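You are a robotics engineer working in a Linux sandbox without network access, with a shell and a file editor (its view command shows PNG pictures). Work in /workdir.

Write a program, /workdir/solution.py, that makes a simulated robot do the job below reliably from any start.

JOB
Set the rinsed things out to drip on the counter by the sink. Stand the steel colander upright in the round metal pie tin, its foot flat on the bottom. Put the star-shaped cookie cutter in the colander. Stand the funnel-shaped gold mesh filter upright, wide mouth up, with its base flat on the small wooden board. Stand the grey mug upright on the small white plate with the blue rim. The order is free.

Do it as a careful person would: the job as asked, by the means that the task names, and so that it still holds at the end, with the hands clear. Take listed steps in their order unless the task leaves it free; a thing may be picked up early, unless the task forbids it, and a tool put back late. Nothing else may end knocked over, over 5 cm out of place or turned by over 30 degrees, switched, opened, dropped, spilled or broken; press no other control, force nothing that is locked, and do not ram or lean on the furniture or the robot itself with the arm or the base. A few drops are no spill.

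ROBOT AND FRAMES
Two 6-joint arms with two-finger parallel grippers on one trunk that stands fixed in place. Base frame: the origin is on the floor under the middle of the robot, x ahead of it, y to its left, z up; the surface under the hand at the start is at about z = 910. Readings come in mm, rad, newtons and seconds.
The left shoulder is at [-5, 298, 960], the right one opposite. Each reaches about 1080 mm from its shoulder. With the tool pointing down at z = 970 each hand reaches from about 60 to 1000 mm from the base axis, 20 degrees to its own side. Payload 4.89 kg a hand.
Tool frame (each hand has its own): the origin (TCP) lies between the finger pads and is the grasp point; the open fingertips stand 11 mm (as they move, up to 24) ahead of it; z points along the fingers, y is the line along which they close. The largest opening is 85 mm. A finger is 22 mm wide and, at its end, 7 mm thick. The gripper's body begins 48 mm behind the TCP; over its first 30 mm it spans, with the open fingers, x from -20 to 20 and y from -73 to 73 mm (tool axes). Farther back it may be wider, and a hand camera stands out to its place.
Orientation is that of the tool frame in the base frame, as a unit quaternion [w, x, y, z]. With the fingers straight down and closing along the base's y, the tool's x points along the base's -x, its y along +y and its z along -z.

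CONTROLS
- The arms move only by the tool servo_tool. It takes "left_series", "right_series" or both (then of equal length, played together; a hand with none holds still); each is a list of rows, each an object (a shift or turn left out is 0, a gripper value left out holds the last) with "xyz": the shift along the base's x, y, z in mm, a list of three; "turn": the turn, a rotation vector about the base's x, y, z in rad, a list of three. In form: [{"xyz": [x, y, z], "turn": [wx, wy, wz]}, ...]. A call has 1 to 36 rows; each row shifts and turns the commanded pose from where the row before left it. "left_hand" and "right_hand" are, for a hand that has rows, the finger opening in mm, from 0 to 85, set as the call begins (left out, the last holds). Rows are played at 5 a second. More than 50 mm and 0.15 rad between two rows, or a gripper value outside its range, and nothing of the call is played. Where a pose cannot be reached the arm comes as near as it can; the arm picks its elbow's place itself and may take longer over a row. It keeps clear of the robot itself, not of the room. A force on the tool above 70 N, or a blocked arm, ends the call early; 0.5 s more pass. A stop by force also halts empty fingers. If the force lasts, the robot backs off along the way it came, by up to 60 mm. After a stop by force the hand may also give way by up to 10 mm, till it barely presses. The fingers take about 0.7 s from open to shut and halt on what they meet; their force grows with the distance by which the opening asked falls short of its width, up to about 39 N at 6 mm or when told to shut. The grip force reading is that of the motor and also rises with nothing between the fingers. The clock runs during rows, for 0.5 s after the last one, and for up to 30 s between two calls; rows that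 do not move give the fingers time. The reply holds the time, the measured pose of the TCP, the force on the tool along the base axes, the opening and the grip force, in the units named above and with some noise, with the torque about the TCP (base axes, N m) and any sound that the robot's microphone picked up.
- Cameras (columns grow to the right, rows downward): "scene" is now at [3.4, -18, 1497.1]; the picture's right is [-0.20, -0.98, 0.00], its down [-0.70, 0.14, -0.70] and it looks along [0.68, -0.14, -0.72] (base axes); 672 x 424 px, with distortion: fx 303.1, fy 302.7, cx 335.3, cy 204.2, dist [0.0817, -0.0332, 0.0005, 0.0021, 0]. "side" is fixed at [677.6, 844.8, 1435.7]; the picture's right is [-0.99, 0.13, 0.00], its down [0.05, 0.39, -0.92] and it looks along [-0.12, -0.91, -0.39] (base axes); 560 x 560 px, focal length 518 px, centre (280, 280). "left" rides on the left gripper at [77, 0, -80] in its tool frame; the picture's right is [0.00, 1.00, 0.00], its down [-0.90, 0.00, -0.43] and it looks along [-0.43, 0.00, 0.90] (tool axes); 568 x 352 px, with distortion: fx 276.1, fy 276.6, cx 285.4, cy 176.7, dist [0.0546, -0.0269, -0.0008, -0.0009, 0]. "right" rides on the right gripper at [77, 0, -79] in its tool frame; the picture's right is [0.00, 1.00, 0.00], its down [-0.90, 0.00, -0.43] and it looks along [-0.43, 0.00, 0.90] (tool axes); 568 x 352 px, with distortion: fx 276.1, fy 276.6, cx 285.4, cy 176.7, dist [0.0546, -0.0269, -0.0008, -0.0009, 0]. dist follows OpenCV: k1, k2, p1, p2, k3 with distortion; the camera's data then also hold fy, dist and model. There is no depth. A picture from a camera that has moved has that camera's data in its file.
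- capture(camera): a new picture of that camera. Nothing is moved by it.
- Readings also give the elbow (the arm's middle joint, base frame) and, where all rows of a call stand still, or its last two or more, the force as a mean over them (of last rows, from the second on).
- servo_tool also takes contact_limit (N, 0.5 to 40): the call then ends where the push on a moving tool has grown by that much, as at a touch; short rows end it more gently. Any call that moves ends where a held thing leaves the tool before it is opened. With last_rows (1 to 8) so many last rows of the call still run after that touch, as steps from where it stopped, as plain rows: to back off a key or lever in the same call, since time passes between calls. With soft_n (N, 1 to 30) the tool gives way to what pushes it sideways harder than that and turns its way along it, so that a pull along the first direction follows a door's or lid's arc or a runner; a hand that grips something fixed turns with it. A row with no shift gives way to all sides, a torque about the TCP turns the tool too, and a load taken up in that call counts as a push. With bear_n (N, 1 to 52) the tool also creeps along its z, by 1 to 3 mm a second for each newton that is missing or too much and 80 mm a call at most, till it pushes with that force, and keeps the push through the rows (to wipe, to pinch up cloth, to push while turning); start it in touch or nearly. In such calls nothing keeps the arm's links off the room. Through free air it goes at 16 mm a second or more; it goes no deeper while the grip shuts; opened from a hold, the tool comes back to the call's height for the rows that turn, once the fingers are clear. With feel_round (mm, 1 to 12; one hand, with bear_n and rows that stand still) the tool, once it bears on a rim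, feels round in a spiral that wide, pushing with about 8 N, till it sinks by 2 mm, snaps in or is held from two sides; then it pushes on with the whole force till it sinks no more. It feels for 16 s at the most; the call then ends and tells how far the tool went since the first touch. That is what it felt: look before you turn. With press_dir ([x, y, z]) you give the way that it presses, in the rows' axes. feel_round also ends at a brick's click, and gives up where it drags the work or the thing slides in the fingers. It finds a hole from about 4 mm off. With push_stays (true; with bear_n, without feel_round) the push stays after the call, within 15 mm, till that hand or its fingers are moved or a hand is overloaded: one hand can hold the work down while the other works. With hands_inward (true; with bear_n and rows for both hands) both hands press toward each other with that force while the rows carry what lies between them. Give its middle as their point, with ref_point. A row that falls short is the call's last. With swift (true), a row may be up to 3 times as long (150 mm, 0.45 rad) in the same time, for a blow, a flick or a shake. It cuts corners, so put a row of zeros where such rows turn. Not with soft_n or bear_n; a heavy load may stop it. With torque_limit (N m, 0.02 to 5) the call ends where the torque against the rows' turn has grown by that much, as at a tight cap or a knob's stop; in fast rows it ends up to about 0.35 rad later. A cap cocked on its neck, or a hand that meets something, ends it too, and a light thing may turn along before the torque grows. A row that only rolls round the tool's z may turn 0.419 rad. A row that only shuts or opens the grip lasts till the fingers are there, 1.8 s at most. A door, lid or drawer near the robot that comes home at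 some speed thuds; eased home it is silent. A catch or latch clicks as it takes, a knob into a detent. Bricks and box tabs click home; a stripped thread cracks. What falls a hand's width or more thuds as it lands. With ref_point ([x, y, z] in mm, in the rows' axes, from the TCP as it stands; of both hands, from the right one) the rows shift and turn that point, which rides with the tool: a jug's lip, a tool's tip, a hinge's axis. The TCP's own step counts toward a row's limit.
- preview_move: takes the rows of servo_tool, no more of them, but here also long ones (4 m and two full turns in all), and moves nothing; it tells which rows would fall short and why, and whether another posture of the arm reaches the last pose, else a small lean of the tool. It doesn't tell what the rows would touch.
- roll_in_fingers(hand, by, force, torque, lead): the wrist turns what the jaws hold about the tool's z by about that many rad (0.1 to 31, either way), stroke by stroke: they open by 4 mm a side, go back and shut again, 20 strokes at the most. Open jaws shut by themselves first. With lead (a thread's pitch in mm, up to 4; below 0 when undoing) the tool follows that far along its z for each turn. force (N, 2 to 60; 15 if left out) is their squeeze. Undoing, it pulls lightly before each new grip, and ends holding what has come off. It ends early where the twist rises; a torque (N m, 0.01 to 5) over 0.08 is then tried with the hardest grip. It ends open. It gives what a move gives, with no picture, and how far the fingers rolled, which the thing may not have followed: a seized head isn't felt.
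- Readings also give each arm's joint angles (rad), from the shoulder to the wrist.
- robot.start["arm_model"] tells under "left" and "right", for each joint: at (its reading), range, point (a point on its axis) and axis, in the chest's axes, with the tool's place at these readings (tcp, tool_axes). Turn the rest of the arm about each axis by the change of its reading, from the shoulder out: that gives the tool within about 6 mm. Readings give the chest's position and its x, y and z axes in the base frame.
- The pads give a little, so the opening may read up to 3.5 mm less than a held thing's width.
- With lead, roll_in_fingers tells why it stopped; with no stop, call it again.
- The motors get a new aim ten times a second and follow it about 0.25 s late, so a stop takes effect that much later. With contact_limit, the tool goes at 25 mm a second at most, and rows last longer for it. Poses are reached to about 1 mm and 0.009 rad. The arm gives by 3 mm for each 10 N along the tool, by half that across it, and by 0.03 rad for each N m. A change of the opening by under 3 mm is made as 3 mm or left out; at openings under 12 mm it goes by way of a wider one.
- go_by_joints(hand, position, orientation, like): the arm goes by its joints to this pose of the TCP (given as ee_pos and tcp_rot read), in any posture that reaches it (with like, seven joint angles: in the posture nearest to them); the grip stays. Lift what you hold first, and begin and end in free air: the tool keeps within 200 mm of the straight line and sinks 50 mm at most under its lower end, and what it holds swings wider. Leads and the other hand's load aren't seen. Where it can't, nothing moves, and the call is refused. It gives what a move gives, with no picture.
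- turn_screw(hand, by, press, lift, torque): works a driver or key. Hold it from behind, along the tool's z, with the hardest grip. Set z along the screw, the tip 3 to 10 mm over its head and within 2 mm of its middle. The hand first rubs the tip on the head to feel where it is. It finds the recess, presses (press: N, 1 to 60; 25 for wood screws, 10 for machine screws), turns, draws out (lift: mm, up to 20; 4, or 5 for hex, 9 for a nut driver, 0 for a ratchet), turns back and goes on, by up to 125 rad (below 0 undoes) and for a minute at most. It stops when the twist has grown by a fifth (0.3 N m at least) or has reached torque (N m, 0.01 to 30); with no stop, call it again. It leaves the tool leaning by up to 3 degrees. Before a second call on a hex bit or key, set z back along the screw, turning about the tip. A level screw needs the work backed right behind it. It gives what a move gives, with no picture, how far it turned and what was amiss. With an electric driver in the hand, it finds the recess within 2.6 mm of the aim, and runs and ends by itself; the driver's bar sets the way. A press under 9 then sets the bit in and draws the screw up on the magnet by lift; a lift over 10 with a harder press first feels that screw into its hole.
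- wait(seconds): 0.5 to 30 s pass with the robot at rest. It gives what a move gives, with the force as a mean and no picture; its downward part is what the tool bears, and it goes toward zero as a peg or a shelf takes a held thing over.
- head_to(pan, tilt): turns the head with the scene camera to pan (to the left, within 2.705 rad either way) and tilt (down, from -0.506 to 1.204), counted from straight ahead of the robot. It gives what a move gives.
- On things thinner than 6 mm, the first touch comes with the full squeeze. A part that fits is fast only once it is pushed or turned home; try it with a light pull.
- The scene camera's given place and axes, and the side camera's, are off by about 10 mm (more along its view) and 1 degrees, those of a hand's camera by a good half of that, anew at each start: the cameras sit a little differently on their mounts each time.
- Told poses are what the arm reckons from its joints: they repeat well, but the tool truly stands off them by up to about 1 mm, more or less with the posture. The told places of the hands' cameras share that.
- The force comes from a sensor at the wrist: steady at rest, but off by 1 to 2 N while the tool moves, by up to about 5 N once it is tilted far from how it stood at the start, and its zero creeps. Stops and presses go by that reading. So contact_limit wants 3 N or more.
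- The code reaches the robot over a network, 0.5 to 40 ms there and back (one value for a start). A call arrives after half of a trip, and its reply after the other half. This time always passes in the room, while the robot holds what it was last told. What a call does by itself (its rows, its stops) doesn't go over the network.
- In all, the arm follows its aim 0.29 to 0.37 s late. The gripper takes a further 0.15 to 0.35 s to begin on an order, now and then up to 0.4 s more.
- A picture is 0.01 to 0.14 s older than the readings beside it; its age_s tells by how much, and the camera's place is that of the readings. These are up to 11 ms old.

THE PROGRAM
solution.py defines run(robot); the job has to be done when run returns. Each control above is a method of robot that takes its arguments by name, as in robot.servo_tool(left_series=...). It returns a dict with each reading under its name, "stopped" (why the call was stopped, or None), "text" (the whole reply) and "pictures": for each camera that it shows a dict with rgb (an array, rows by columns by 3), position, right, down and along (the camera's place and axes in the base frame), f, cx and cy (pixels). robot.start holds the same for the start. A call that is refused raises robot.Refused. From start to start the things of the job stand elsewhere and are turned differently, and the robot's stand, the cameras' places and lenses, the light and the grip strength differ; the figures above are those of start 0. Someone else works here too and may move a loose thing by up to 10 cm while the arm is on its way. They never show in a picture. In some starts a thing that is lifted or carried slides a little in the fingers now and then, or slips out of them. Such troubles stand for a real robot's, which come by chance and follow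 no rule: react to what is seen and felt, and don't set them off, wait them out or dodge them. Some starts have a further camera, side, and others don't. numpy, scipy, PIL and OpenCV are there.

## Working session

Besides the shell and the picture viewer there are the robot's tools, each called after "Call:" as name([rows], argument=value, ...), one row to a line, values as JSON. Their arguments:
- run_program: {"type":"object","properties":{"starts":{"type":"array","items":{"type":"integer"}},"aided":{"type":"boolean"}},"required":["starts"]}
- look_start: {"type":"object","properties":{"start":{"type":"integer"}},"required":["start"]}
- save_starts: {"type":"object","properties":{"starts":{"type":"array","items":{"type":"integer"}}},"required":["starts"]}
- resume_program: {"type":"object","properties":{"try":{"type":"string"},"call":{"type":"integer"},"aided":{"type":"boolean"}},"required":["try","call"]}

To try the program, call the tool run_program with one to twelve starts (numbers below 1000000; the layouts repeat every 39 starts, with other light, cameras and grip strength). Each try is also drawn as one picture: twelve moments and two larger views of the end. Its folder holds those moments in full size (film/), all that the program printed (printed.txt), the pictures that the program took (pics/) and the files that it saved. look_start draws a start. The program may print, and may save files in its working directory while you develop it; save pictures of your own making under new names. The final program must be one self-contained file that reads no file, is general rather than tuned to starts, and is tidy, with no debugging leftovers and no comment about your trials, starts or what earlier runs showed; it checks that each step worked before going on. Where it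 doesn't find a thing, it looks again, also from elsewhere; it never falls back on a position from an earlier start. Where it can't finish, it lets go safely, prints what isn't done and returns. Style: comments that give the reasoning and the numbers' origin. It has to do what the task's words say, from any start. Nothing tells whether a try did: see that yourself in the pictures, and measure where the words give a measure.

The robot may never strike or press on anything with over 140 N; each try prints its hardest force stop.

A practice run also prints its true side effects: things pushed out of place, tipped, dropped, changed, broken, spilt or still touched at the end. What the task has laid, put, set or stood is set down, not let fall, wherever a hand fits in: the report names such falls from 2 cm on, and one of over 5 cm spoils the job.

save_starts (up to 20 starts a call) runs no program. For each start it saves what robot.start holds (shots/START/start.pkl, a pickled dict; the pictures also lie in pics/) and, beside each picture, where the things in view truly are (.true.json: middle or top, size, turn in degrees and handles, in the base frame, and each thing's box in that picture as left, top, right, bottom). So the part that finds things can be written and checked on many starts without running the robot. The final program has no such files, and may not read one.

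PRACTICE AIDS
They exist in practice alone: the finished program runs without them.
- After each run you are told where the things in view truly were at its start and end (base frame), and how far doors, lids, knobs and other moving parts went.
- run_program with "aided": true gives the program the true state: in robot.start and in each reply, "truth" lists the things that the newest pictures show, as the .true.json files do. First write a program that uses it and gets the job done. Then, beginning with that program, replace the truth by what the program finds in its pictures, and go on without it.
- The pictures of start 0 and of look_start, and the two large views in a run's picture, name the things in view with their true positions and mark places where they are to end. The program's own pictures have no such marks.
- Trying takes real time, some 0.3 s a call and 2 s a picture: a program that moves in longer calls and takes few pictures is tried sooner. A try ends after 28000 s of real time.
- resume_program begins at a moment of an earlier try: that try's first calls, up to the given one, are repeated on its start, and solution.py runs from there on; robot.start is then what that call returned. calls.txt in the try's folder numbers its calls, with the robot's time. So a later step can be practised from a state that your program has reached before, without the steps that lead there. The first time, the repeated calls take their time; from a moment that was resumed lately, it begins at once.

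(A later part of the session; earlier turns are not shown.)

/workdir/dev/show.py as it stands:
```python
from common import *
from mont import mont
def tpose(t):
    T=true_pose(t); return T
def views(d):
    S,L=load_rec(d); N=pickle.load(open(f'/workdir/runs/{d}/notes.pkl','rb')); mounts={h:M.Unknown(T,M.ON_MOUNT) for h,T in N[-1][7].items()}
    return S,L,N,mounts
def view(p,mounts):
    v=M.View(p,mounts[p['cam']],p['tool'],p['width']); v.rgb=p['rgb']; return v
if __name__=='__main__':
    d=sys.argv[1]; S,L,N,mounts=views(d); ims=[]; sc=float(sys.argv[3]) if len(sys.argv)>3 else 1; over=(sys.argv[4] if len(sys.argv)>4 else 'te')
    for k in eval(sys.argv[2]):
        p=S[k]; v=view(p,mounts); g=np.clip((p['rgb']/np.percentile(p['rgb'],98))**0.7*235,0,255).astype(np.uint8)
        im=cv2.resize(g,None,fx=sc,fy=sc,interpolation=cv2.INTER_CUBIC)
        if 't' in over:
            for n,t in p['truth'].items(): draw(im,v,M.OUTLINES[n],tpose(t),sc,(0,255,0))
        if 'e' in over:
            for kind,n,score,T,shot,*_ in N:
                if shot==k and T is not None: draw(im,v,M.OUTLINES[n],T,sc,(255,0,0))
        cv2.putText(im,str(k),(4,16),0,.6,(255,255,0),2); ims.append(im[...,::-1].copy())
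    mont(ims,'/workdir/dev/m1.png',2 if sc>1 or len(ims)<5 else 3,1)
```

```bash
cd /workdir/dev; cat parts/p7_eyes*
```

```text
# ---------------------------------------------------------------- looking

# Spots (kitchen frame) whose pictures, from 300 mm, cover the counter and the sink's ledge.
SURVEY = [(520, 860), (470, 540), (170, 600), (170, 200), (440, 170)]
SECOND_SURVEY = [(310, 330), (310, 30), (310, 700), (500, 340), (90, 400), (520, 760)]
WORK_AREA = (10, 600, -120, 1000)
NEARBY = 150.0               # a thing that was moved or has fallen is first sought this far round
ON_MOUNT = (3, 3, 7, .011, .011, .011)    # how far a camera may be off its told pose
ASKEW = rad(2.5)             # leans are seen to 1 degree


def unsure(thing, where, turning=()):
    """The unknown pose of a thing that keeps its level; a round outline tells no yaw."""
    return Unknown(where, (6, 6, 0.5, 0, 0, 0.15 * (thing.name in (*YAWS, *turning))))


class Eyes:
    """Keeps the world's poses up to date from the hand cameras."""

    def __init__(self, rig, world):
        self.rig, self.world = rig, world
        self.mounts = {hand: Unknown(np.eye(4), ON_MOUNT) for hand in INWARD}
        self.pads = []       # sightings of the pads, which tie each camera to its fingers
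        self.vouched = set()  # things that were missed in a close look, yet had not moved

    def snap(self, hand):
        """A new picture, with the robot's own parts masked out."""
        view = View(self.rig.picture(hand), self.mounts[hand],
                    self.rig.tool(hand), self.rig.width(hand))
        self.mask_robot(view, hand)
        return view

    def mask_robot(self, view, hand):
        fingers, mask = hand_balls(view.width), 0 * view.blocked
        fingers = fingers[fingers[:, 0] < 40]
        view.paint_balls(mask, apply(view.tool, fingers[:, :3]), fingers[:, 3])
        for other in INWARD.keys() - {hand}:
            view.paint_balls(mask, *arm_balls(other, *self.world.arms[other])[1:])
        view.blocked = cv2.dilate(mask, np.ones((5, 5)))

    def mask(self, view, height, but=()):
        """What hides a level in a view: the robot, and the things that stand higher."""
        mask = view.blocked.copy()
        for thing in self.world.known():
            points = apply(thing.pose, thing.hull * [1.06, 1.06, 1.02])
            if thing not in but and points[:, 2].max() > height + 2:
                points[:, 2] = np.maximum(points[:, 2], height)
                view.paint_hull(mask, apply(inv(view.pose), points))
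                view.paint_balls(mask, apply(thing.pose, thing.handles), [8.0] * len(thing.handles))
        return mask

    def find_kitchen(self):
        """Place the kitchen before any arm moves, since the wall cabinet hangs at hand height."""
        views = [self.snap(hand) for hand in INWARD]
        for view, hand in zip(views, INWARD):
            fit_mount(view)
            self.pads.append(Sighting(view, Unknown(view.tool), pad_outline(view.width),
                                      0 * view.blocked))
            self.mask_robot(view, hand)
        yaws, total = rad(np.arange(-10, 11, 2)), 0
        for view in views + [View(self.rig.picture("scene"), Unknown(np.eye(4)))]:
            chart = Chart([view], self.mask, np.eye(4), (0, 1200, -1500, 1200), 5.0)
            # The cameras disagree by up to 15 mm.
            total = total + ndimage.maximum_filter(chart.search(KITCHEN_OUTLINE, 0, yaws), (1, 7, 7))
        score, self.world.kitchen = chart.peaks(ndimage.gaussian_filter(total, (0.7, 1.5, 1.5)), 0, yaws)[0]
        self.adjust(views, (16, 12, 10, 8, 6, 5, 4))
        return views

    def adjust(self, views, reaches):
        """Fit the kitchen, the things found so far and the cameras' mounts to all pictures."""
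        kitchen = Unknown(self.world.kitchen, (15, 15, 0, 0, 0, .03))
        things = {thing: unsure(thing, thing.pose) for thing in self.world.known()}
        sightings = [Sighting(view, kitchen, KITCHEN_OUTLINE, self.mask(view, COUNTER))
                     for view in views]
        for thing, unknown in things.items():
            sightings += self.sightings(thing, unknown, views)
        fit(sightings + self.pads, [kitchen, *things.values(), *self.mounts.values()], reaches)
        self.world.kitchen = kitchen.pose
        for thing, unknown in things.items():
            thing.pose = unknown.pose

    def sightings(self, thing, unknown, views, outline=None):
        outline = outline or OUTLINES[thing.name]
        top = apply(unknown.pose, outline.points)[:, 2].mean()
        but = [thing, self.world.holder(thing, unknown.pose[:3, 3])]
        return [Sighting(view, unknown, outline, self.mask(view, top, but)) for view in views]

    def search(self, thing, views, area):
        """The likeliest upright poses of a thing in an area of the kitchen: one for each level."""
        world, outline, poses = self.world, OUTLINES[thing.name], []
        yaws = YAWS.get(thing.name, [0.0])
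        for holder, ground, within in world.levels(thing):
            limits = np.c_[area, within]
            limits = np.r_[limits[0].max(), limits[1].min(), limits[2].max(), limits[3].min()]
            if (limits[::2] >= limits[1::2]).any():
                continue
            chart = Chart(views, lambda view, height: self.mask(view, height, [thing, holder]),
                          world.kitchen, limits + (thing.radius + 8) * np.array([-1, 1, -1, 1]))
            allowed = world.over(limits, chart.places) & world.free_for(thing, chart.places, holder)
            poses += chart.peaks(allowed * chart.search(outline, ground, yaws), ground, yaws, 5)
        return sorted(poses, key=lambda peak: -peak[0])[:6]

    def believe(self, thing, sightings, credible, flat=True):
        """How far over its threshold (1) the credit for a thing is."""
        score = credit(sightings) / credible[thing.name]
        holder = self.world.holder(thing, sightings[0].what.pose[:3, 3])
        if thing.name == "cutter" and flat and holder is not self.world.things["colander"]:
            return min(score, darkness(sightings) / 0.3)
        return score

    def find(self, thing, views, area=WORK_AREA):
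        """Search an area for a thing; where it is found, it gets that pose."""
        found = []
        for _, guess in self.search(thing, views, area):
            unknown = unsure(thing, guess)
            sightings = self.sightings(thing, unknown, views)
            fit(sightings, [unknown])
            found.append((self.believe(thing, sightings, CREDIBLE), unknown.pose))
        score, where = max(found, key=lambda one: one[0], default=(0, None))
        self.note("find", thing, score, where)
        if score >= 1:
            self.adopt(thing, where, views)
        return score >= 1

    def find_askew(self, thing, views, place):
        """Search round a place for a thing in any attitude; this takes pictures from three sides."""
        but, found = [thing, *self.world.holders(thing)], []

        def refine(guess):
            unknown = Unknown(guess, (6, 6, 6, .12, .12, 0.15 * (thing.name in YAWS)))
            for reaches in (np.array([1.6, 1.3, 1]) * (2 + thing.radius / 25), (3, 2.5, 2, 2)):
                sightings = [Sighting(view, unknown, close_outline(thing, unknown.pose, view, False),
                                      self.mask(view, guess[2, 3] + thing.height / 2, but))
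                             for view in views]
                fit(sightings, [unknown], reaches)
            found.append((credit(sightings, doubt=1) / CREDIBLE_ASKEW[thing.name], unknown.pose))
            return max(found, key=lambda one: one[0])

        guesses = askew_guesses(thing, views, lambda view, height: self.mask(view, height, but),
                                place, NEARBY)
        for guess in guesses[:20]:
            score, where = refine(guess)
        rim = pose(thing.height * UP)
        for _ in range(20):              # a fit may have caught the wrong edge of the rim
            shake = pose(3 * dice.normal(size=3), turn(4 / thing.radius * dice.normal(size=3)))
            score, where = refine(where @ rim @ shake @ inv(rim))
        self.note("askew", thing, score, where)
        if score < 1 or lean(where) < ASKEW:
            if self.find(thing, views, self.around(*((place, NEARBY) if score < 1 else (where[:3, 3], 10)))):
                return True
        if score >= 1:
            self.adopt(thing, where, views)
        return score >= 1

    def adopt(self, thing, where, views):
        """Give a thing the pose at which it was found."""
        self.vouched.discard(thing)
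        if thing.pose is None:
            thing.pose = where
        elif thing in self.world.doubted and apart(thing.pose, where)[0] < 8:
            self.vouched.add(thing)
        if thing.name not in YAWS:
            where = where @ pose(axes=yawed(heading(thing.pose) - heading(where)))
        if thing.name == "cutter":
            thing.rest = thing.resting(yawed(-heading(where)) @ where[:3, :3])
        self.world.move(thing, where)
        self.world.doubted.discard(thing)
        self.turn_to_handle(thing, views)

    def turn_to_handle(self, thing, views):
        """Turn a round thing to where its handles are seen; tells whether that is plain."""
        if thing.name not in HANDLES:
            return True
        sightings = self.sightings(thing, Unknown(thing.pose), views, HANDLES[thing.name])
        for sighting in sightings:
            sighting.view.paint_hull(sighting.mask, apply(
                inv(sighting.view.pose) @ thing.pose, ring(thing.radius + 1, thing.height)))
        yaws = rad(np.arange(0, 360 if thing.name == "mug" else 180, 2))
        turns = pose(axes=yawed(yaws))
        scores = sum(trust(s) * s.view.match(s.outline, thing.pose @ turns, s.mask)[0]
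                     for s in sightings) / len(HANDLES[thing.name].points)
        thing.pose = thing.pose @ turns[scores.argmax()]
        self.note("handle", thing, scores.max() - np.roll(scores, -scores.argmax())[12:-12].max(), thing.pose)
        return scores.max() > np.roll(scores, -scores.argmax())[12:-12].max() + 0.12

    def confirm(self, thing, view):
        """Whether a thing stands within 6 mm of where it is thought to; corrects its place.

        One picture tells little about a lean or a height, so these are kept.
        """
        spot, upright = pose(thing.pose[:3, 3], yawed(heading(thing.pose))), lean(thing.pose) < ASKEW
        attitude, unknown = inv(spot) @ thing.pose, unsure(thing, spot, ["mug"] * bool(upright))
        sightings = self.sightings(thing, unknown, [view],
                                   close_outline(thing, thing.pose, view).moved(attitude))
        if thing.name == "cutter":       # its points are too close together for a plain fit
            near = np.arange(-5, 5.1, 1)
            settle(sightings, changes(near, near, [0], [0], [0], rad(np.arange(-32, 33, 8))))
        else:
            fit(sightings, [unknown], (6, 5, 4, 3, 2.5, 2, 2))
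        score = self.believe(thing, sightings, CREDIBLE_CLOSE, upright)
        if thing.name == "board":        # moved along its length, it would still show its long edges
            slid = changes([0], np.arange(-NUDGE, NUDGE + 1, 4), [0], [0], [0], [0])
            score *= credit(sightings, slid).max() < 1.25 * credit(sightings)
        self.note("confirm", thing, score, unknown.pose @ attitude)
        if score < 1:
            return thing in self.vouched
        thing.pose = unknown.pose @ attitude
        return True

    def follow_load(self, load, view):
        """Find how the load has sagged, slid or swung in the fingers; tells whether it is seen."""
        thing, pinch = load.thing, view.tool @ pose(14 * UP)
        held, down = inv(pinch) @ view.tool @ load.in_hand, -pinch[2, :3]
        # It slides in the plane of the pads, and its weight turns it about the pinch.
        slides, sags = unit(down * [1, 0, 1]), unit(np.cross(held[:3, 3], down))
        slips = [pinch @ pose(slide * slides, turn(rad(sag) * sags)) for slide in range(0, 36, 7)
                 for sag in range(0, 20 if thing.name == "colander" else 10, 5)]
        score, where = 1.0, pinch @ held         # the pads hide the cutter
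        if thing.name == "colander":
            share, where = track_holes(thing, *load.sight, view, slips @ held)
            score = share / 0.22                 # chance makes up to 0.18 of the holes agree
        elif thing.name != "cutter":
            outline, score = close_outline(thing, where, view).moved(held), 0.0
            for slip in slips:
                unknown = Unknown(slip, load.grip.play)
                sightings = [Sighting(view, unknown, outline, view.blocked)]
                fit(sightings, [unknown], (8, 6, 5, 4, 3, 2, 2))
                # A slide has to be borne out better than no change.
                borne = (credit(sightings) / (0.6 * CREDIBLE[thing.name])
                         - dot(np.array(apart(slip, pinch)), [1 / 50, 2]))
                if borne > score:
                    score, where = borne, unknown.pose @ held
        self.note("load", thing, score, where)
        if score >= 1:
            load.in_hand, load.sight = inv(view.tool) @ where, (view, where)
        self.world.move(thing, view.tool @ load.in_hand)
        return score >= 1

    def around(self, place, reach):
        x, y, _ = self.world.in_kitchen(place)
        return x - reach, x + reach, y - reach, y + reach

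    def look_at(self, point, distance=300, slant=0.0, not_from=()):
        """A picture of a point, by the hand that gets the best view that is not a known one."""
        eyes = [view.pose[:3, 3] for view in not_from]
        options = {hand: plan_look(self.world, hand, point, distance, slant, eyes) for hand in INWARD}
        hand = max(options, key=lambda hand: options[hand][0])
        if not np.isfinite(options[hand][0]):
            raise Trouble("no hand can get a view")
        self.rig.go(hand, options[hand][1])
        return self.snap(hand)

    def look_closely(self, thing, not_from=()):
        """A near picture of a thing.  It takes a slant to see the cutter's wall, or the tin under the colander."""
        return self.look_at(thing.place + thing.height / 2 * UP, 185 + 0.7 * thing.radius,
                            rad(42 if thing.name == "colander" else 22), not_from)

    def spots(self, places):
        return apply(self.world.kitchen, np.array([(x, y, COUNTER + 30) for x, y in places]))

    def survey(self):
        views = self.find_kitchen()
        for spot in self.spots(SURVEY):
            with contextlib.suppress(Trouble):
                views.append(self.look_at(spot))
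        self.adjust(views, (8, 6, 5, 4, 3))
        things = [self.world.things[name] for name in OUTLINES]
        for spot in [*self.spots(SECOND_SURVEY), None]:
            if all([thing.pose is not None or self.find(thing, views) for thing in things]):
                break
            if spot is not None:
                with contextlib.suppress(Trouble):
                    views.append(self.look_at(spot, not_from=views))
        self.adjust(views, (4, 3, 2.5, 2, 2))
        self.world.surveyed = True
        self.world.doubted = {thing for thing in things if thing.pose is None}
        for thing in self.world.known():
            self.make_sure_of_handle(thing, views)

    def make_sure_of_handle(self, thing, views):
        for _ in range(2):
            if self.turn_to_handle(thing, views):
                return
            views = views + [self.look_at(thing.place + thing.height * UP, 220, not_from=views)]
        self.turn_to_handle(thing, views)

    def seek(self, thing, place):
        """Look round a place for a thing, from up to three sides; tells whether it is found."""
        views, world = [], self.world
        for distance in (300, 230, 300):
            with contextlib.suppress(Trouble):
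                views.append(self.look_at(place, distance, rad(22), views))
                if thing not in world.astray and self.find(thing, views, self.around(place, NEARBY)):
                    break
        else:
            if not (views and thing.name in GOALS and self.find_askew(thing, views, place)):
                return False
        self.make_sure_of_handle(thing, views)
        for holder in world.holders(thing):      # its fall may have pushed what it hit
            if thing in world.astray and holder.covers(thing.place, holder.radius + thing.radius):
                self.find(holder, views, self.around(holder.place, 40))
        return True

    def hunt(self, thing):
        """Look for a thing where it was last seen, then everywhere."""
        last = [] if thing.pose is None else [thing.place + thing.height / 2 * UP]
        if not any(self.seek(thing, place) for place in [*last, *self.spots(SURVEY + SECOND_SURVEY)]):
            raise Stuck(f"the {thing.name} is nowhere to be seen")

    def note(self, *what):
        pass
```

```bash
cd /workdir/dev; cat parts/p4_find*
```

```text
class Chart:
    """Pictures laid on level planes over an area, in which outlines are searched."""

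    def __init__(self, views, mask_of, frame, area, step=2.0):
        self.views, self.mask_of, self.frame, self.step = views, mask_of, frame, step
        x, y = np.meshgrid(np.arange(*area[:2], step), np.arange(*area[2:], step))
        self.places = np.dstack([x, y, 0 * x]) @ frame[:3, :3].T + frame[:3, 3]
        self.layers = {}

    def layer(self, height, channel):
        """Summed over the views: edge directions, edge directions up to their sign, cover."""
        if (height, channel) not in self.layers:
            total = np.zeros((5,) + self.places.shape[:2], np.float32)
            for view in self.views:
                pixels = view.project(self.places + height * UP)
                seen = view.open_at(pixels, self.mask_of(view, height))
                if seen.sum() < 100:
                    continue
                zoom = np.linalg.norm(np.gradient(pixels, axis=1), axis=-1)
                image = cv2.GaussianBlur(view.channels[..., channel], (0, 0),
                                         max(0.3, 0.4 * np.median(zoom[seen])))
                x, y = np.moveaxis(slopes(sample(image, pixels), 1.0), -1, 0)
                steep = np.hypot(x, y)
                full = steep**2 + (2 * np.median(steep[seen]) + FAINT)**2
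                trust = seen * np.minimum(zoom / 1.5, 1)**2       # far pictures count less
                total += np.array([x * steep, y * steep, x * x - y * y, 2 * x * y, full]) * trust / full
            self.layers[height, channel] = total
        return self.layers[height, channel]

    def search(self, outline, ground, yaws):
        """For each yaw and place the score of the outline, standing at that height."""
        rows, columns = self.places.shape[:2]
        scores = np.zeros((len(yaws), rows, columns), np.float32)
        for score, yaw in zip(scores, yaws):
            cover = np.full_like(score, 0.5 * len(outline.points))   # little seen, little trust
            across = outline.across @ yawed(yaw).T
            points = outline.points @ yawed(yaw).T + across * outline.aside[:, None]
            for (x, y, z), (u, v, _), channel, rise in zip(points, across, outline.channel,
                                                           outline.rise):
                i, j = round(y / self.step), round(x / self.step)
                if abs(i) >= rows or abs(j) >= columns:
                    continue
                into = np.s_[max(-i, 0):rows - max(i, 0), max(-j, 0):columns - max(j, 0)]
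                part = self.layer(ground + round(z), channel)[
                    :, max(i, 0):rows + min(i, 0), max(j, 0):columns + min(j, 0)]
                if rise:
                    score[into] += float(rise * u) * part[0] + float(rise * v) * part[1]
                else:
                    score[into] += float(u * u - v * v) * part[2] + float(2 * u * v) * part[3]
                cover[into] += part[4]
            score /= cover
        return scores

    def peaks(self, scores, ground, yaws, count=1):
        """(score, pose) of the highest peaks of these scores that lie 20 mm apart."""
        top = scores.max(0)
        cells = np.argwhere((top > 0) & (top == ndimage.maximum_filter(top, round(40 / self.step))))
        return [(top[i, j], pose(self.places[i, j] + ground * UP,
                                 self.frame[:3, :3] @ yawed(yaws[scores[:, i, j].argmax()])))
                for i, j in sorted(cells, key=lambda cell: -top[tuple(cell)])[:count]]


def trust(sighting):
    """Near pictures count more."""
    return min(330 / apart(sighting.view.pose, sighting.what.pose)[0], 1)**4


def credit(sightings, change=np.eye(4), doubt=0.15):
    """From 0 to 1: how well the pictures bear an outline out, after each of these changes.

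    So that a glimpse gets little credit, a share of the outline (doubt) is added as unsupported.
    """
    total, count = 0.0, doubt * len(sightings[0].outline.points)
    for sighting in sightings:
        support, seen = sighting.view.match(sighting.outline, sighting.what.pose @ change,
                                            sighting.mask)
        total, count = total + trust(sighting) * support, count + trust(sighting) * seen
    return total / count


def changes(*ranges):
    """All poses with x, y, z and the three turns taken from these six lists."""
    grid = np.array(list(itertools.product(*ranges)), float)
    return pose(grid[:, :3], turn(grid[:, 3:]))


def settle(sightings, trials):
    """Take the best of these changes to what is sighted, then fit it; returns its credit."""
    what = sightings[0].what
    what.pose = what.pose @ trials[credit(sightings, trials).argmax()]
    what.prior = what.pose
    fit(sightings, [what], (3, 2.5, 2, 2))
    return credit(sightings)


def darkness(sightings):
    """How much darker the cutter's inside is than its surroundings, on three quarters of them."""
    best = 0.0
    for sighting in sightings:
        view, frame = sighting.view, sighting.what.pose
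        inside, around = (view.project(apply(frame, points))
                          for points in (ring(6, 12, 12), ring(46, 4, 24)))
        seen = view.open_at(around, sighting.mask)
        if view.open_at(inside, sighting.mask).all() and seen.sum() > 12:
            light = view.channels[..., LIGHT]
            best = max(best, np.percentile(sample(light, around)[seen], 25)
                       - sample(light, inside).mean())
    return best


def line(start, end, rise, step=20):
    return sides([start, end], step, rise=rise)


# Edges as they lie in pictures averaged in each frame; rise tells which side is lighter.
KITCHEN_OUTLINE = sum([
    line((1, 0, 909), (1, 1500, 909), -1, 50),         # dark seam along the counter's front
    line((7, 0, 909), (7, 1500, 909), 1, 50),
    line((-220, 2, 915), (-10, 2, 915), -1),           # the same round the corner
    line((50, 800, 915), (50, 1500, 915), 1, 30),      # outside of the sink
    line((80, 764, 923), (560, 764, 923), -1),
    line((93, 820, 915), (93, 1160, 915), -1),         # first basin
    line((100, 809, 917), (455, 809, 917), 1),
    line((458, 820, 911), (458, 1160, 911), 1),
    line((100, 1154, 911), (455, 1154, 911), -1),
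    line((100, 1206, 923), (455, 1206, 923), 1),       # second basin
    line((605, 0, 915), (605, 700, 915), 1, 30),       # foot of the backsplash
    line((101, -222, 924), (299, -24, 924), 1, 12),    # front of the microwave
], edge(ring(39.4, 735, 24) + [275.4, 982, 0], rise=1))   # drain
BOARD_TOP = np.array([(1, 1, 1), (-1, 1, 1), (-1, -1, 1), (1, -1, 1), (1, 1, 1)]) * [61, 121, 8]
OUTLINES = {     # in the order of search: the plainest first, since what is found masks the rest
    "colander": edge(ring(112.6, 120.8), rise=1) + edge(ring(119.3, 125.3)),
    "plate": edge(ring(84.1, 16.1, 48), WARMTH, 1) + edge(ring(78.2, 14.1, 48), WARMTH, -1),
    "filter": edge(ring(56, 67.5, 48), WARMTH, -1) + edge(ring(54.6, 69, 48)),
    "pie tin": edge(ring(109.6, 31.7)),
    "board": sides(BOARD_TOP, 10, channel=WARMTH, rise=-1),
    "mug": edge(ring(35.2, 97, 36), rise=1) + edge(ring(40, 96.5, 36)),
    "cutter": sides(star(20.5), 4) + sides(star(0.5), 6) + edge(ring(32, 5, 40), rise=1),
}
# Midway between the credit of true places and that of the best false ones.
CREDIBLE = {"colander": 0.4, "plate": 0.45, "filter": 0.45, "pie tin": 0.42, "board": 0.55,
            "mug": 0.38, "cutter": 0.22}
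CREDIBLE_CLOSE = {"colander": 0.25, "plate": 0.32, "filter": 0.38, "pie tin": 0.3, "board": 0.38,
                  "mug": 0.32, "cutter": 0.23}
CREDIBLE_ASKEW = {"colander": 0.3, "filter": 0.42, "mug": 0.42, "cutter": 0.3}
# Outlines that are not round are tried in these yaws; handles are looked for afterwards.
YAWS = {"board": rad(np.arange(0, 180, 4)), "cutter": rad(np.arange(0, 72, 8))}
_loop = chain(COLANDER_LOOP, 4)[3:-3]
MUG_HANDLE = chain(MUG_LOOP, 5)[2:-2]
HANDLES = {"colander": tube(_loop, 2.0) + tube(_loop * [-1, 1, 1], 2.0),
           "mug": tube(MUG_HANDLE, 5.7)}


# From close by a rim may be seen edge on; the flanks and the bottom then carry the fit.
CLOSE_RINGS = {
    "colander": edge(ring(112.7, 121, 120)) + edge(ring(119.3, 125.5, 120)) + edge(ring(58.5, 23, 24)),
    "filter": (edge(ring(54.5, 69, 48)) + edge(ring(55.9, 67.2, 48), WARMTH, -1)
               + edge(ring(22.8, 0, 24), WARMTH, -1)),
    "mug": edge(ring(37.2, 0.5, 30)),
    "cutter": sum((sides([a, b], 4, face=np.cross(UP, unit(a)))
                   for a, b in zip(star(0)[1:], star(20)[1:])),
                  sides(star(20), 4) + sides(star(0), 4)),
}


def flanks(eye, profile, **kind):
    """Where the sight lines from an eye graze a round wall with this profile."""
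    radius, height = chain(profile, 4).T
    flare = np.gradient(radius) / np.gradient(height)
    cosine = (radius + flare * (eye[2] - height)) / np.hypot(*eye[:2])
    parts = []
    for side in (-1, 1):
        out = level(np.arctan2(eye[1], eye[0]) + side * np.arccos(np.clip(cosine, -1, 1)))
        part = edge(out * radius[:, None] + np.outer(height, UP), **kind)
        parts.append(replace(part, along=unit(out * flare[:, None] + UP),
                             across=unit(out - np.outer(flare, UP)))[np.abs(cosine) < 0.97])
    return parts[0] + parts[1]


def tube_flanks(eye, points, radius):
    """Where the sight lines from an eye graze a tube through these points."""
    middle = edge(points)
    out = unit(np.cross(middle.along, points - eye))
    return (replace(middle, points=points + radius * out, across=out)
            + replace(middle, points=points - radius * out, across=-out))


def mug_outline(mug, eye, handle):
    lip = tube_flanks(eye, ring(37.6, 94.4, 72), 2.4)
    outline = CLOSE_RINGS["mug"] + lip[lip.across[:, 2] > -0.3]     # its underside is part of the wall
    outline = outline[~mug.hides(outline.points, eye)] + flanks(eye, [(38.1, 8), (40.0, 92)])
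    if not handle:
        return outline
    sights, loop = outline.points - eye, MUG_HANDLE - eye
    shares = np.clip(loop @ sights.T / dot(sights, sights), 0, 1)
    outline = outline[np.linalg.norm(shares[..., None] * sights - loop[:, None], axis=-1).min(0) > 7.5]
    loop = tube_flanks(eye, MUG_HANDLE, 5.7)
    return outline + loop[~mug.hides(loop.points, eye)]


def close_outline(thing, frame, view, handle=True):
    """The edges that a thing at this pose shows to a near camera."""
    if thing.name not in CLOSE_RINGS:
        return OUTLINES[thing.name]
    eye, outline = (inv(frame) @ view.pose)[:3, 3], CLOSE_RINGS[thing.name]
    if thing.name == "mug":
        return mug_outline(thing, eye, handle)
    outline = outline[~thing.hides(outline.points, eye)]
    if thing.name == "filter":
        return outline + flanks(eye, [(24.5, 3), (54.3, 65)], channel=WARMTH, rise=-1)
    if thing.name == "colander":
        return outline + flanks(eye, [(88.3, 36), (95.6, 54), (102.2, 72), (108.3, 90), (113.7, 108)])
    return outline


# How far a thing can lean before it rolls over: the filter's side lies at 64 degrees.
STEEPEST = {"colander": 31, "filter": 76, "mug": 101, "cutter": 41}


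def attitudes(thing):
    """Poses in which a thing may rest on the origin's level; its rim moves 9 mm between them."""
    step = min(9 / thing.radius, rad(10))
    rolls = rad(np.arange(0, 72, 12)) if thing.name == "cutter" else [0.0]
    axes = [turn(tilt * level(way)) @ yawed(roll)
            for tilt in np.arange(0, rad(STEEPEST[thing.name]), step) for roll in rolls
            for way in np.linspace(0, 2 * np.pi, int(2 * np.pi * np.sin(tilt) / step) + 1, endpoint=False)]
    if thing.name == "cutter":       # it also stands on two of its points
        axes += [yawed(way) @ turn([0, -tilt, 0])
                 for tilt in rad([78, 90]) for way in rad(np.arange(0, 360, 6))]
    return [thing.resting(each) for each in axes]


def askew_guesses(thing, views, mask_of, place, reach):
    """Poses near a place in which the pictures may show a thing that leans or lies; best first."""
    size, step = reach + thing.radius + thing.height / 2, 2.0 if thing.name == "cutter" else 3.0
    area = np.repeat(place[:2], 2) + size * np.array([-1, 1, -1, 1])
    charts = [Chart([view], mask_of, np.eye(4), area, step) for view in views]
    # It may rest on other things, up to the tin's rim.  Raised by so much, it shows
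    # in each picture as it would on the counter, but farther from that camera.
    places = charts[0].places + np.multiply.outer(COUNTER + np.arange(0, 37, 4), UP)[:, None, None]
    allowed, cells = np.linalg.norm((places - place)[..., :2], axis=-1) < reach, []
    for view in views:
        eye = view.pose[:3, 3] - thing.height / 2 * UP
        behind = eye + (places - eye) * (eye[2] - COUNTER) / (eye[2] - places[..., 2:])
        cells.append((behind[..., :2] - area[::2]) / step)
    guesses = []
    for rest in attitudes(thing):
        frame, total = shifted(rest, np.r_[place[:2], COUNTER]), 0
        for view, chart, cell in zip(views, charts, cells):
            outline = close_outline(thing, frame, view, handle=False).moved(rest)[::2]
            # A chart shows each edge as its shadow, cast from the camera on a level plane.
            sight = frame[:3, 3] - view.pose[:3, 3]
            along, across = (way - np.outer(way[:, 2], sight / sight[2])
                             for way in (outline.along, outline.across))
            normal = unit(np.cross(along, UP))
            outline = replace(outline, across=normal * np.sign(dot(normal, across))[:, None])
            total = total + allowed * sample(chart.search(outline, COUNTER, [0.0])[0], cell)
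        guesses.append((total.max(), shifted(rest, places.reshape(-1, 3)[total.argmax()])))
    return [where for _, where in sorted(guesses, key=lambda guess: -guess[0])]


# The inside of the colander, which is dotted with holes.
BOWL = np.vstack([ring(r, z, int(1.5 * r) + 1) for r, z in
                  chain([(0, 19), (52, 19), (76, 38), (91, 58), (102, 84), (111, 116)], 4)])


def track_holes(colander, before, was, view, guesses):
    """(share of holes that agree, pose) of the colander, from an earlier picture and its pose then.

    The hand that holds it sees too little of its outline to tell a slide from a sag.
    """
    old, new = (np.uint8(127 + 127 * np.tanh(2 * (light - cv2.GaussianBlur(light, (0, 0), 8))))
                for light in (before.channels[..., LIGHT], view.channels[..., LIGHT]))
    mask = cv2.dilate(before.blocked | view.blocked, np.ones((11, 11)))
    points = BOWL[before.open_at(before.project(apply(was, BOWL)), mask)
                  & ~colander.hides(BOWL, (inv(was) @ before.pose)[:3, 3])]
    if len(points) < 100:
        return 0.0, None
    corner = sample(cv2.cornerMinEigenVal(old, 7), before.project(apply(was, points)))
    points = points[corner > np.percentile(corner, 75)]
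    matrix = np.array([[view.focal[0], 0, view.middle[0]], [0, view.focal[1], view.middle[1]], [0, 0, 1]])
    best = 0.0, None
    for where in guesses:
        for levels in (3, 1):
            pixels = cv2.calcOpticalFlowPyrLK(
                old, new, before.project(apply(was, points)), view.project(apply(where, points)),
                winSize=(21, 21), maxLevel=levels, flags=cv2.OPTFLOW_USE_INITIAL_FLOW)[0]
            solved, twist, shift, agreeing = cv2.solvePnPRansac(
                points, pixels, matrix, np.array(view.lens), reprojectionError=1.5, iterationsCount=200)
            if solved:
                where = view.pose @ pose(shift.ravel(), turn(twist.ravel()))
        if solved and len(agreeing) / len(points) > best[0]:
            best = len(agreeing) / len(points), where
        if best[0] > 0.5:
            break
    return best
```

```bash
cd /workdir/dev; cat parts/p8_job*; cat t_rep.py; cat show3.py
```

```text
# ---------------------------------------------------------------- the job

# How far the middle of a thing may be from that of its holder: the flat bottom's radius less
# the foot's.  The cutter only has to be inside the bowl.
LEEWAY = {"colander": 9.0, "mug": 13.0, "filter": 38.0, "cutter": 60.0}
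STRETCH = 140.0              # a load is looked at after so many mm
ROUNDS, TRIES = 4, 3


def in_place(thing, target):
    """Whether a thing stands flat on the bottom of its holder."""
    if thing.pose is None or target.pose is None:
        return False
    offset = thing.place - seat(target)
    # Heights are seen to 3 mm; a held cutter may hang lower than is known.  What is
    # reckoned 10 mm under the bottom has been lowered in vain.
    above = 5 + SAG["cutter"] * (thing.name == "cutter")
    return (np.linalg.norm(offset[:2]) < LEEWAY[thing.name] and -10 < offset[2] < above
            and lean(thing.footing) < 2 * ASKEW)


def stretches(path):
    """The stances after the first along a path, with more put in where its legs are long."""
    return [stance for a, b in zip(path, path[1:]) for stance in
            np.linspace(a, b, int(np.linalg.norm((b - a) * STANCE_MM) / STRETCH) + 2)[1:]]


def hangs_at(thing, stance):
    return lean(thing.footing) < rad(3) and np.linalg.norm(thing.place - stance[:3]) < 5


class Errand:
    """One try at taking a thing to its holder."""

    def __init__(self, eyes, thing, target):
        self.eyes, self.rig, self.world = eyes, eyes.rig, eyes.world
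        self.thing, self.target = thing, target
        self.load = self.view = None
        self.returning = False

    def do(self):
        thing, world = self.thing, self.world
        self.approach()
        world.doubted.add(thing)
        world.failed.append(thing.pose @ self.load.grip.tool)
        self.expect_thing()
        try:
            self.take()
            self.lift()
            self.set_on_target()
        except Trouble as trouble:
            if self.load.trail:
                world.astray.add(thing)
                if not isinstance(trouble, Slipped):
                    self.put_back()
                self.reckon_at(world.ground(thing.place))
            raise
        finally:
            self.let_go()
        world.astray.discard(thing)
        self.reckon_at(seat(self.target)[2])
        self.expect_thing()
        if not in_place(thing, self.target):
            raise Trouble(f"the {thing.name} shifted when it was let go")
        world.doubted.discard(thing)
        world.failed.pop()

    def reckon_at(self, height):
        """Take it that the thing has come to stand at this height."""
        x, y, _, yaw = self.thing.stance
        self.world.move(self.thing, self.thing.pose_at(np.array([x, y, height, yaw])))

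    def approach(self):
        """Choose a hand and a grip, and bring the open fingers before the thing."""
        for self.load in plan_loads(self.world, self.thing, self.target):
            grip = self.load.grip
            with contextlib.suppress(NoRoom):
                return self.rig.go(self.load.hand, backed(self.thing.pose @ grip.tool, grip.way_in),
                                   grip.opening)
        raise Stuck(f"no hand has room to take the {self.thing.name} to the {self.target.name}")

    def expect_thing(self):
        self.view = self.eyes.snap(self.load.hand)
        if not self.eyes.confirm(self.thing, self.view):
            raise Trouble(f"the {self.thing.name} is not seen where it should be")

    def reach_in(self, *short):
        """Bring the open fingers to the grip, by way of stops that are so far short of it."""
        rig, hand = self.rig, self.load.hand
        for goal in backed(self.thing.pose @ self.load.grip.tool, np.array([*short, 0.0])):
            if apart(rig.tool(hand), goal)[0] > 3 and rig.glide(hand, goal, contact_limit=TOUCH):
                raise Trouble(f"the fingers met something on their way to the {self.thing.name}")

    def take(self):
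        """Go round the wall with open fingers, look again, and shut them."""
        rig, thing, hand, grip = self.rig, self.thing, self.load.hand, self.load.grip
        self.reach_in(grip.way_in)
        self.expect_thing()
        self.reach_in()
        self.load.in_hand, self.load.sight = inv(rig.tool(hand)) @ thing.pose, (self.view, thing.pose)
        self.eyes.vouched.discard(thing)
        rig.open_to(hand, 0)
        if abs(rig.width(hand) - grip.closed) > 9:
            raise Trouble(f"the fingers shut to {rig.width(hand):.0f} mm on the {thing.name}")
        self.look()

    def lift(self):
        """Raise the load, and right it if it leant or lay."""
        poses, stance = way_up(self.thing)
        self.load.trail.append(stance)
        for where in poses[:-1]:
            self.rig.glide(self.load.hand, where @ inv(self.load.in_hand))
            self.look()
        self.hold_at(stance)

    def look(self):
        """Take a picture, and bring the pose of the load in the fingers up to date."""
        # Shut fingers read under 1 mm when empty, and 4 on the thinnest wall.
        if self.rig.width(self.load.hand) < max(2, self.load.grip.closed - 12):
            raise Slipped(f"the {self.thing.name} is not in the fingers")
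        self.view = self.eyes.snap(self.load.hand)
        if not self.eyes.follow_load(self.load, self.view) and not self.returning:
            raise Trouble(f"the {self.thing.name} has shifted in the fingers, and it is not plain how")

    def shift(self, stance, pace, **options):
        """Move the load straight to a stance, and look."""
        load, start = self.load, self.thing.stance
        start[3] += 2 * np.pi * round((stance[3] - start[3]) / (2 * np.pi))     # the short way round
        try:
            self.rig.travel(load.hand, [start, stance], load.tool_at, pace, **options)
        finally:
            self.world.move(self.thing, self.rig.tool(load.hand) @ load.in_hand)
        self.look()

    def hold_at(self, stance):
        """Bring the load upright to a stance close by; it may sag in the pinch meanwhile."""
        for _ in range(4):
            self.rig.glide(self.load.hand, self.load.tool_at(stance))
            self.look()
            if hangs_at(self.thing, stance):
                return
        raise Trouble(f"the {self.thing.name} does not stay level")

    def carry(self):
        """Bring the load over the target in stretches; where it has slid, level it and plan anew."""
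        for _ in range(5):
            for stance in stretches(plan_delivery(self.world, self.load, self.target, self.thing.stance)):
                self.shift(stance, STEADY)
                self.load.trail.append(stance)
                if not hangs_at(self.thing, stance):
                    self.hold_at(stance)
                    break
            else:
                return
        raise Trouble(f"the {self.thing.name} keeps sliding in the fingers")

    def lower(self, foot):
        """Bring the load upright over this place and down till it touches, the last of it creeping."""
        load, now = self.load, self.thing.stance
        for height, pace in ((now[2], SLOW), (foot[2] + load.sag, SLOW), (foot[2] - 12, CREEP)):
            goal = load.tool_at(np.r_[foot[:2], min(height, now[2]), now[3]])
            if self.rig.glide(load.hand, goal, pace, contact_limit=TOUCH):
                break
        self.world.move(self.thing, self.rig.tool(load.hand) @ load.in_hand)
        self.look()
        self.eyes.note("touch", self.thing, self.thing.place[2] - foot[2], self.thing.pose)

    def set_on_target(self):
        """Carry the load over the target and lower it till it stands there, still held."""
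        thing, target = self.thing, self.target
        for _ in range(4):
            self.carry()
            if self.eyes.confirm(target, self.view):
                hover = thing.stance
                self.lower(seat(target))
                # From inside the colander its rim is out of sight, but it cannot have left then.
                seen = target.name == "colander" or self.eyes.confirm(target, self.view)
                if seen and in_place(thing, target):
                    return
                self.hold_at(np.r_[thing.place[:2], hover[2:]])
            self.regain_target()
        raise Trouble(f"the {thing.name} does not come to stand on the {target.name}")

    def regain_target(self):
        """Find a target that may have been moved; the load backs away if it blocks the view."""
        trail, area = self.load.trail, self.eyes.around(self.target.place, NUDGE + 30)
        self.world.doubted.add(self.target)
        while not self.eyes.find(self.target, [self.view], area):
            if len(trail) < 2:
                raise Trouble(f"the {self.target.name} is not seen where it should be")
            trail.pop()
            self.shift(trail[-1], SLOW, contact_limit=TOUCH)

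    def put_back(self):
        """Feel back along the way that the load came, and set it down where it stood."""
        self.returning = True
        with contextlib.suppress(Trouble):
            self.look()
            for stance in self.load.trail[::-1]:
                self.shift(stance, SLOW, contact_limit=TOUCH)
        with contextlib.suppress(Trouble):
            self.look()
            self.lower(np.r_[self.thing.place[:2], self.world.ground(self.thing.place)])

    def let_go(self):
        """Open, and draw the fingers out the way they came, as far as there is room."""
        rig, hand, grip = self.rig, self.load.hand, self.load.grip
        with contextlib.suppress(Slipped):
            rig.open_to(hand, grip.opening)
        for share in (1, 0.7, 0.4):
            with contextlib.suppress(NoRoom):
                return rig.glide(hand, backed(rig.tool(hand), share * grip.way_in), contact_limit=2 * TOUCH)


class Job:
    def __init__(self, robot):
        self.world = World()
        self.rig = Rig(robot, self.world)
        self.eyes = Eyes(self.rig, self.world)
        self.pairs = [(self.world.things[name], self.world.things[goal]) for name, goal in GOALS.items()]

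    def left_to_do(self):
        return [(thing, target) for thing, target in self.pairs
                if self.world.doubted & {thing, target} or not in_place(thing, target)]

    def attend_to(self, thing, target):
        """Get a thing onto its holder; after any trouble, look anew and try again."""
        for _ in range(TRIES):
            try:
                for each in (thing, target):
                    if each in self.world.doubted:
                        self.eyes.hunt(each)
                # What fell into its place is taken up once more and set down.
                if thing in self.world.astray or not in_place(thing, target):
                    Errand(self.eyes, thing, target).do()
                return
            except Stuck as trouble:
                return print(f"{trouble}; it has to wait")
            except Trouble as trouble:
                print(f"{trouble}; looking again")

    def inspect(self):
        """A fresh look at all that is thought to be done: it may have been moved since."""
        self.eyes.vouched.clear()
        for thing, target in self.pairs:
            if (thing, target) not in self.left_to_do():
                view = self.eyes.look_closely(thing)
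                # The colander is looked at in its own turn.
                for each in (thing,) if target.name in GOALS else (target, thing):
                    if not self.eyes.confirm(each, view):
                        self.world.doubted.add(each)

    def work(self):
        self.eyes.survey()
        for _ in range(ROUNDS):
            for thing, target in self.left_to_do():
                self.attend_to(thing, target)
            self.inspect()
            if not self.left_to_do():
                return


def run(robot):
    job = Job(robot)
    try:
        job.work()
    except (Trouble, robot.Refused) as trouble:
        print("stopped:", trouble)
    for hand in INWARD:
        with contextlib.suppress(Trouble, robot.Refused):
            job.rig.park(hand)
    for thing, target in job.left_to_do():
        print(f"not done: the {thing.name} is not known to be on the {target.name}")
from show import *
class FR: pass
nm=sys.argv[2]
for d in sorted(glob.glob('/workdir/runs/'+sys.argv[1]),key=lambda d:int(d.split('start')[1])):
    d=os.path.basename(d); S,L,N,mounts=views(d); w=M.World(); w.kitchen=N[-1][8]; w.surveyed=True; w.arms={h:(M.PARKED,85.) for h in M.INWARD}
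    E=M.Eyes(FR(),w); E.mounts=mounts; th=w.things[nm]; ld=None; out=[]; last=None; cnt=0
    res={}
    E.note=lambda k,t,s,T: res.update(s=s,T=T)
    for kind,n,score,T,shot,call,poses,*_ in N:
        if n!=nm or kind not in('confirm','load'): continue
        p=S[shot]; v=view(p,mounts); E.mask_robot(v,p['cam']); t=p['truth'].get(nm)
        def err(T): return (M.apply(T,np.array([[18.7*(nm=='mug'),0,t['size'][2]/2]]))[0]-t['centre']) if t else np.zeros(3)
        if kind=='confirm':
            if ld is not None: cnt+=1
            if cnt>=1: break
            for k,P in poses.items(): w.things[k].pose=P
            if last is not None: th.pose=last
            E.confirm(th,v); last=th.pose; out.append(f"c{res['s']:.2f}({score:.2f}) {np.linalg.norm(err(res['T'])):.1f}")
        else:
            if ld is None:
                g=M.Grip(M.inv(last)@p['tool'],85,78,65,0)
                if nm=='mug' and p['width']>60: g.play=eval(sys.argv[3]) if len(sys.argv)>3 else M.body_grips(th)[0].play
                ld=M.Load(th,p['cam'],g); ld.sight=(v,last)
            E.follow_load(ld,v); T=res['T']
            if len(out)<12: out.append(f"| {res['s']:.2f} {np.linalg.norm(err(T)):.1f} {np.degrees(M.lean(T)):.0f}/{t['tilt'] if t else '?'}")
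    print(d[4:],' '.join(out),flush=True)
from show import *
ims=[]
for a in sys.argv[1:]:
    d,k=a.split(':'); k=int(k); S,L,N,mounts=views(d); p=S[k]; v=view(p,mounts); w=M.World()
    im=np.clip((p['rgb']/np.percentile(p['rgb'],98))**0.6*235,0,255).astype(np.uint8); sc=2
    im=cv2.resize(im,None,fx=sc,fy=sc,interpolation=cv2.INTER_CUBIC)
    T=true_pose(p['truth']['mug']); draw(im,v,M.close_outline(w.things['mug'],T,v),T,sc,(255,0,0))
    print(a,'eye',(M.inv(T)@v.pose)[:3,3],'mount',mounts[p['cam']].pose[:3,3])
    im=im[60:,280:860]
    cv2.putText(im,a[9:],(4,16),0,.6,(255,255,0),2); ims.append(im[...,::-1].copy())
mont(ims,'/workdir/dev/m1.png',3,1)
```

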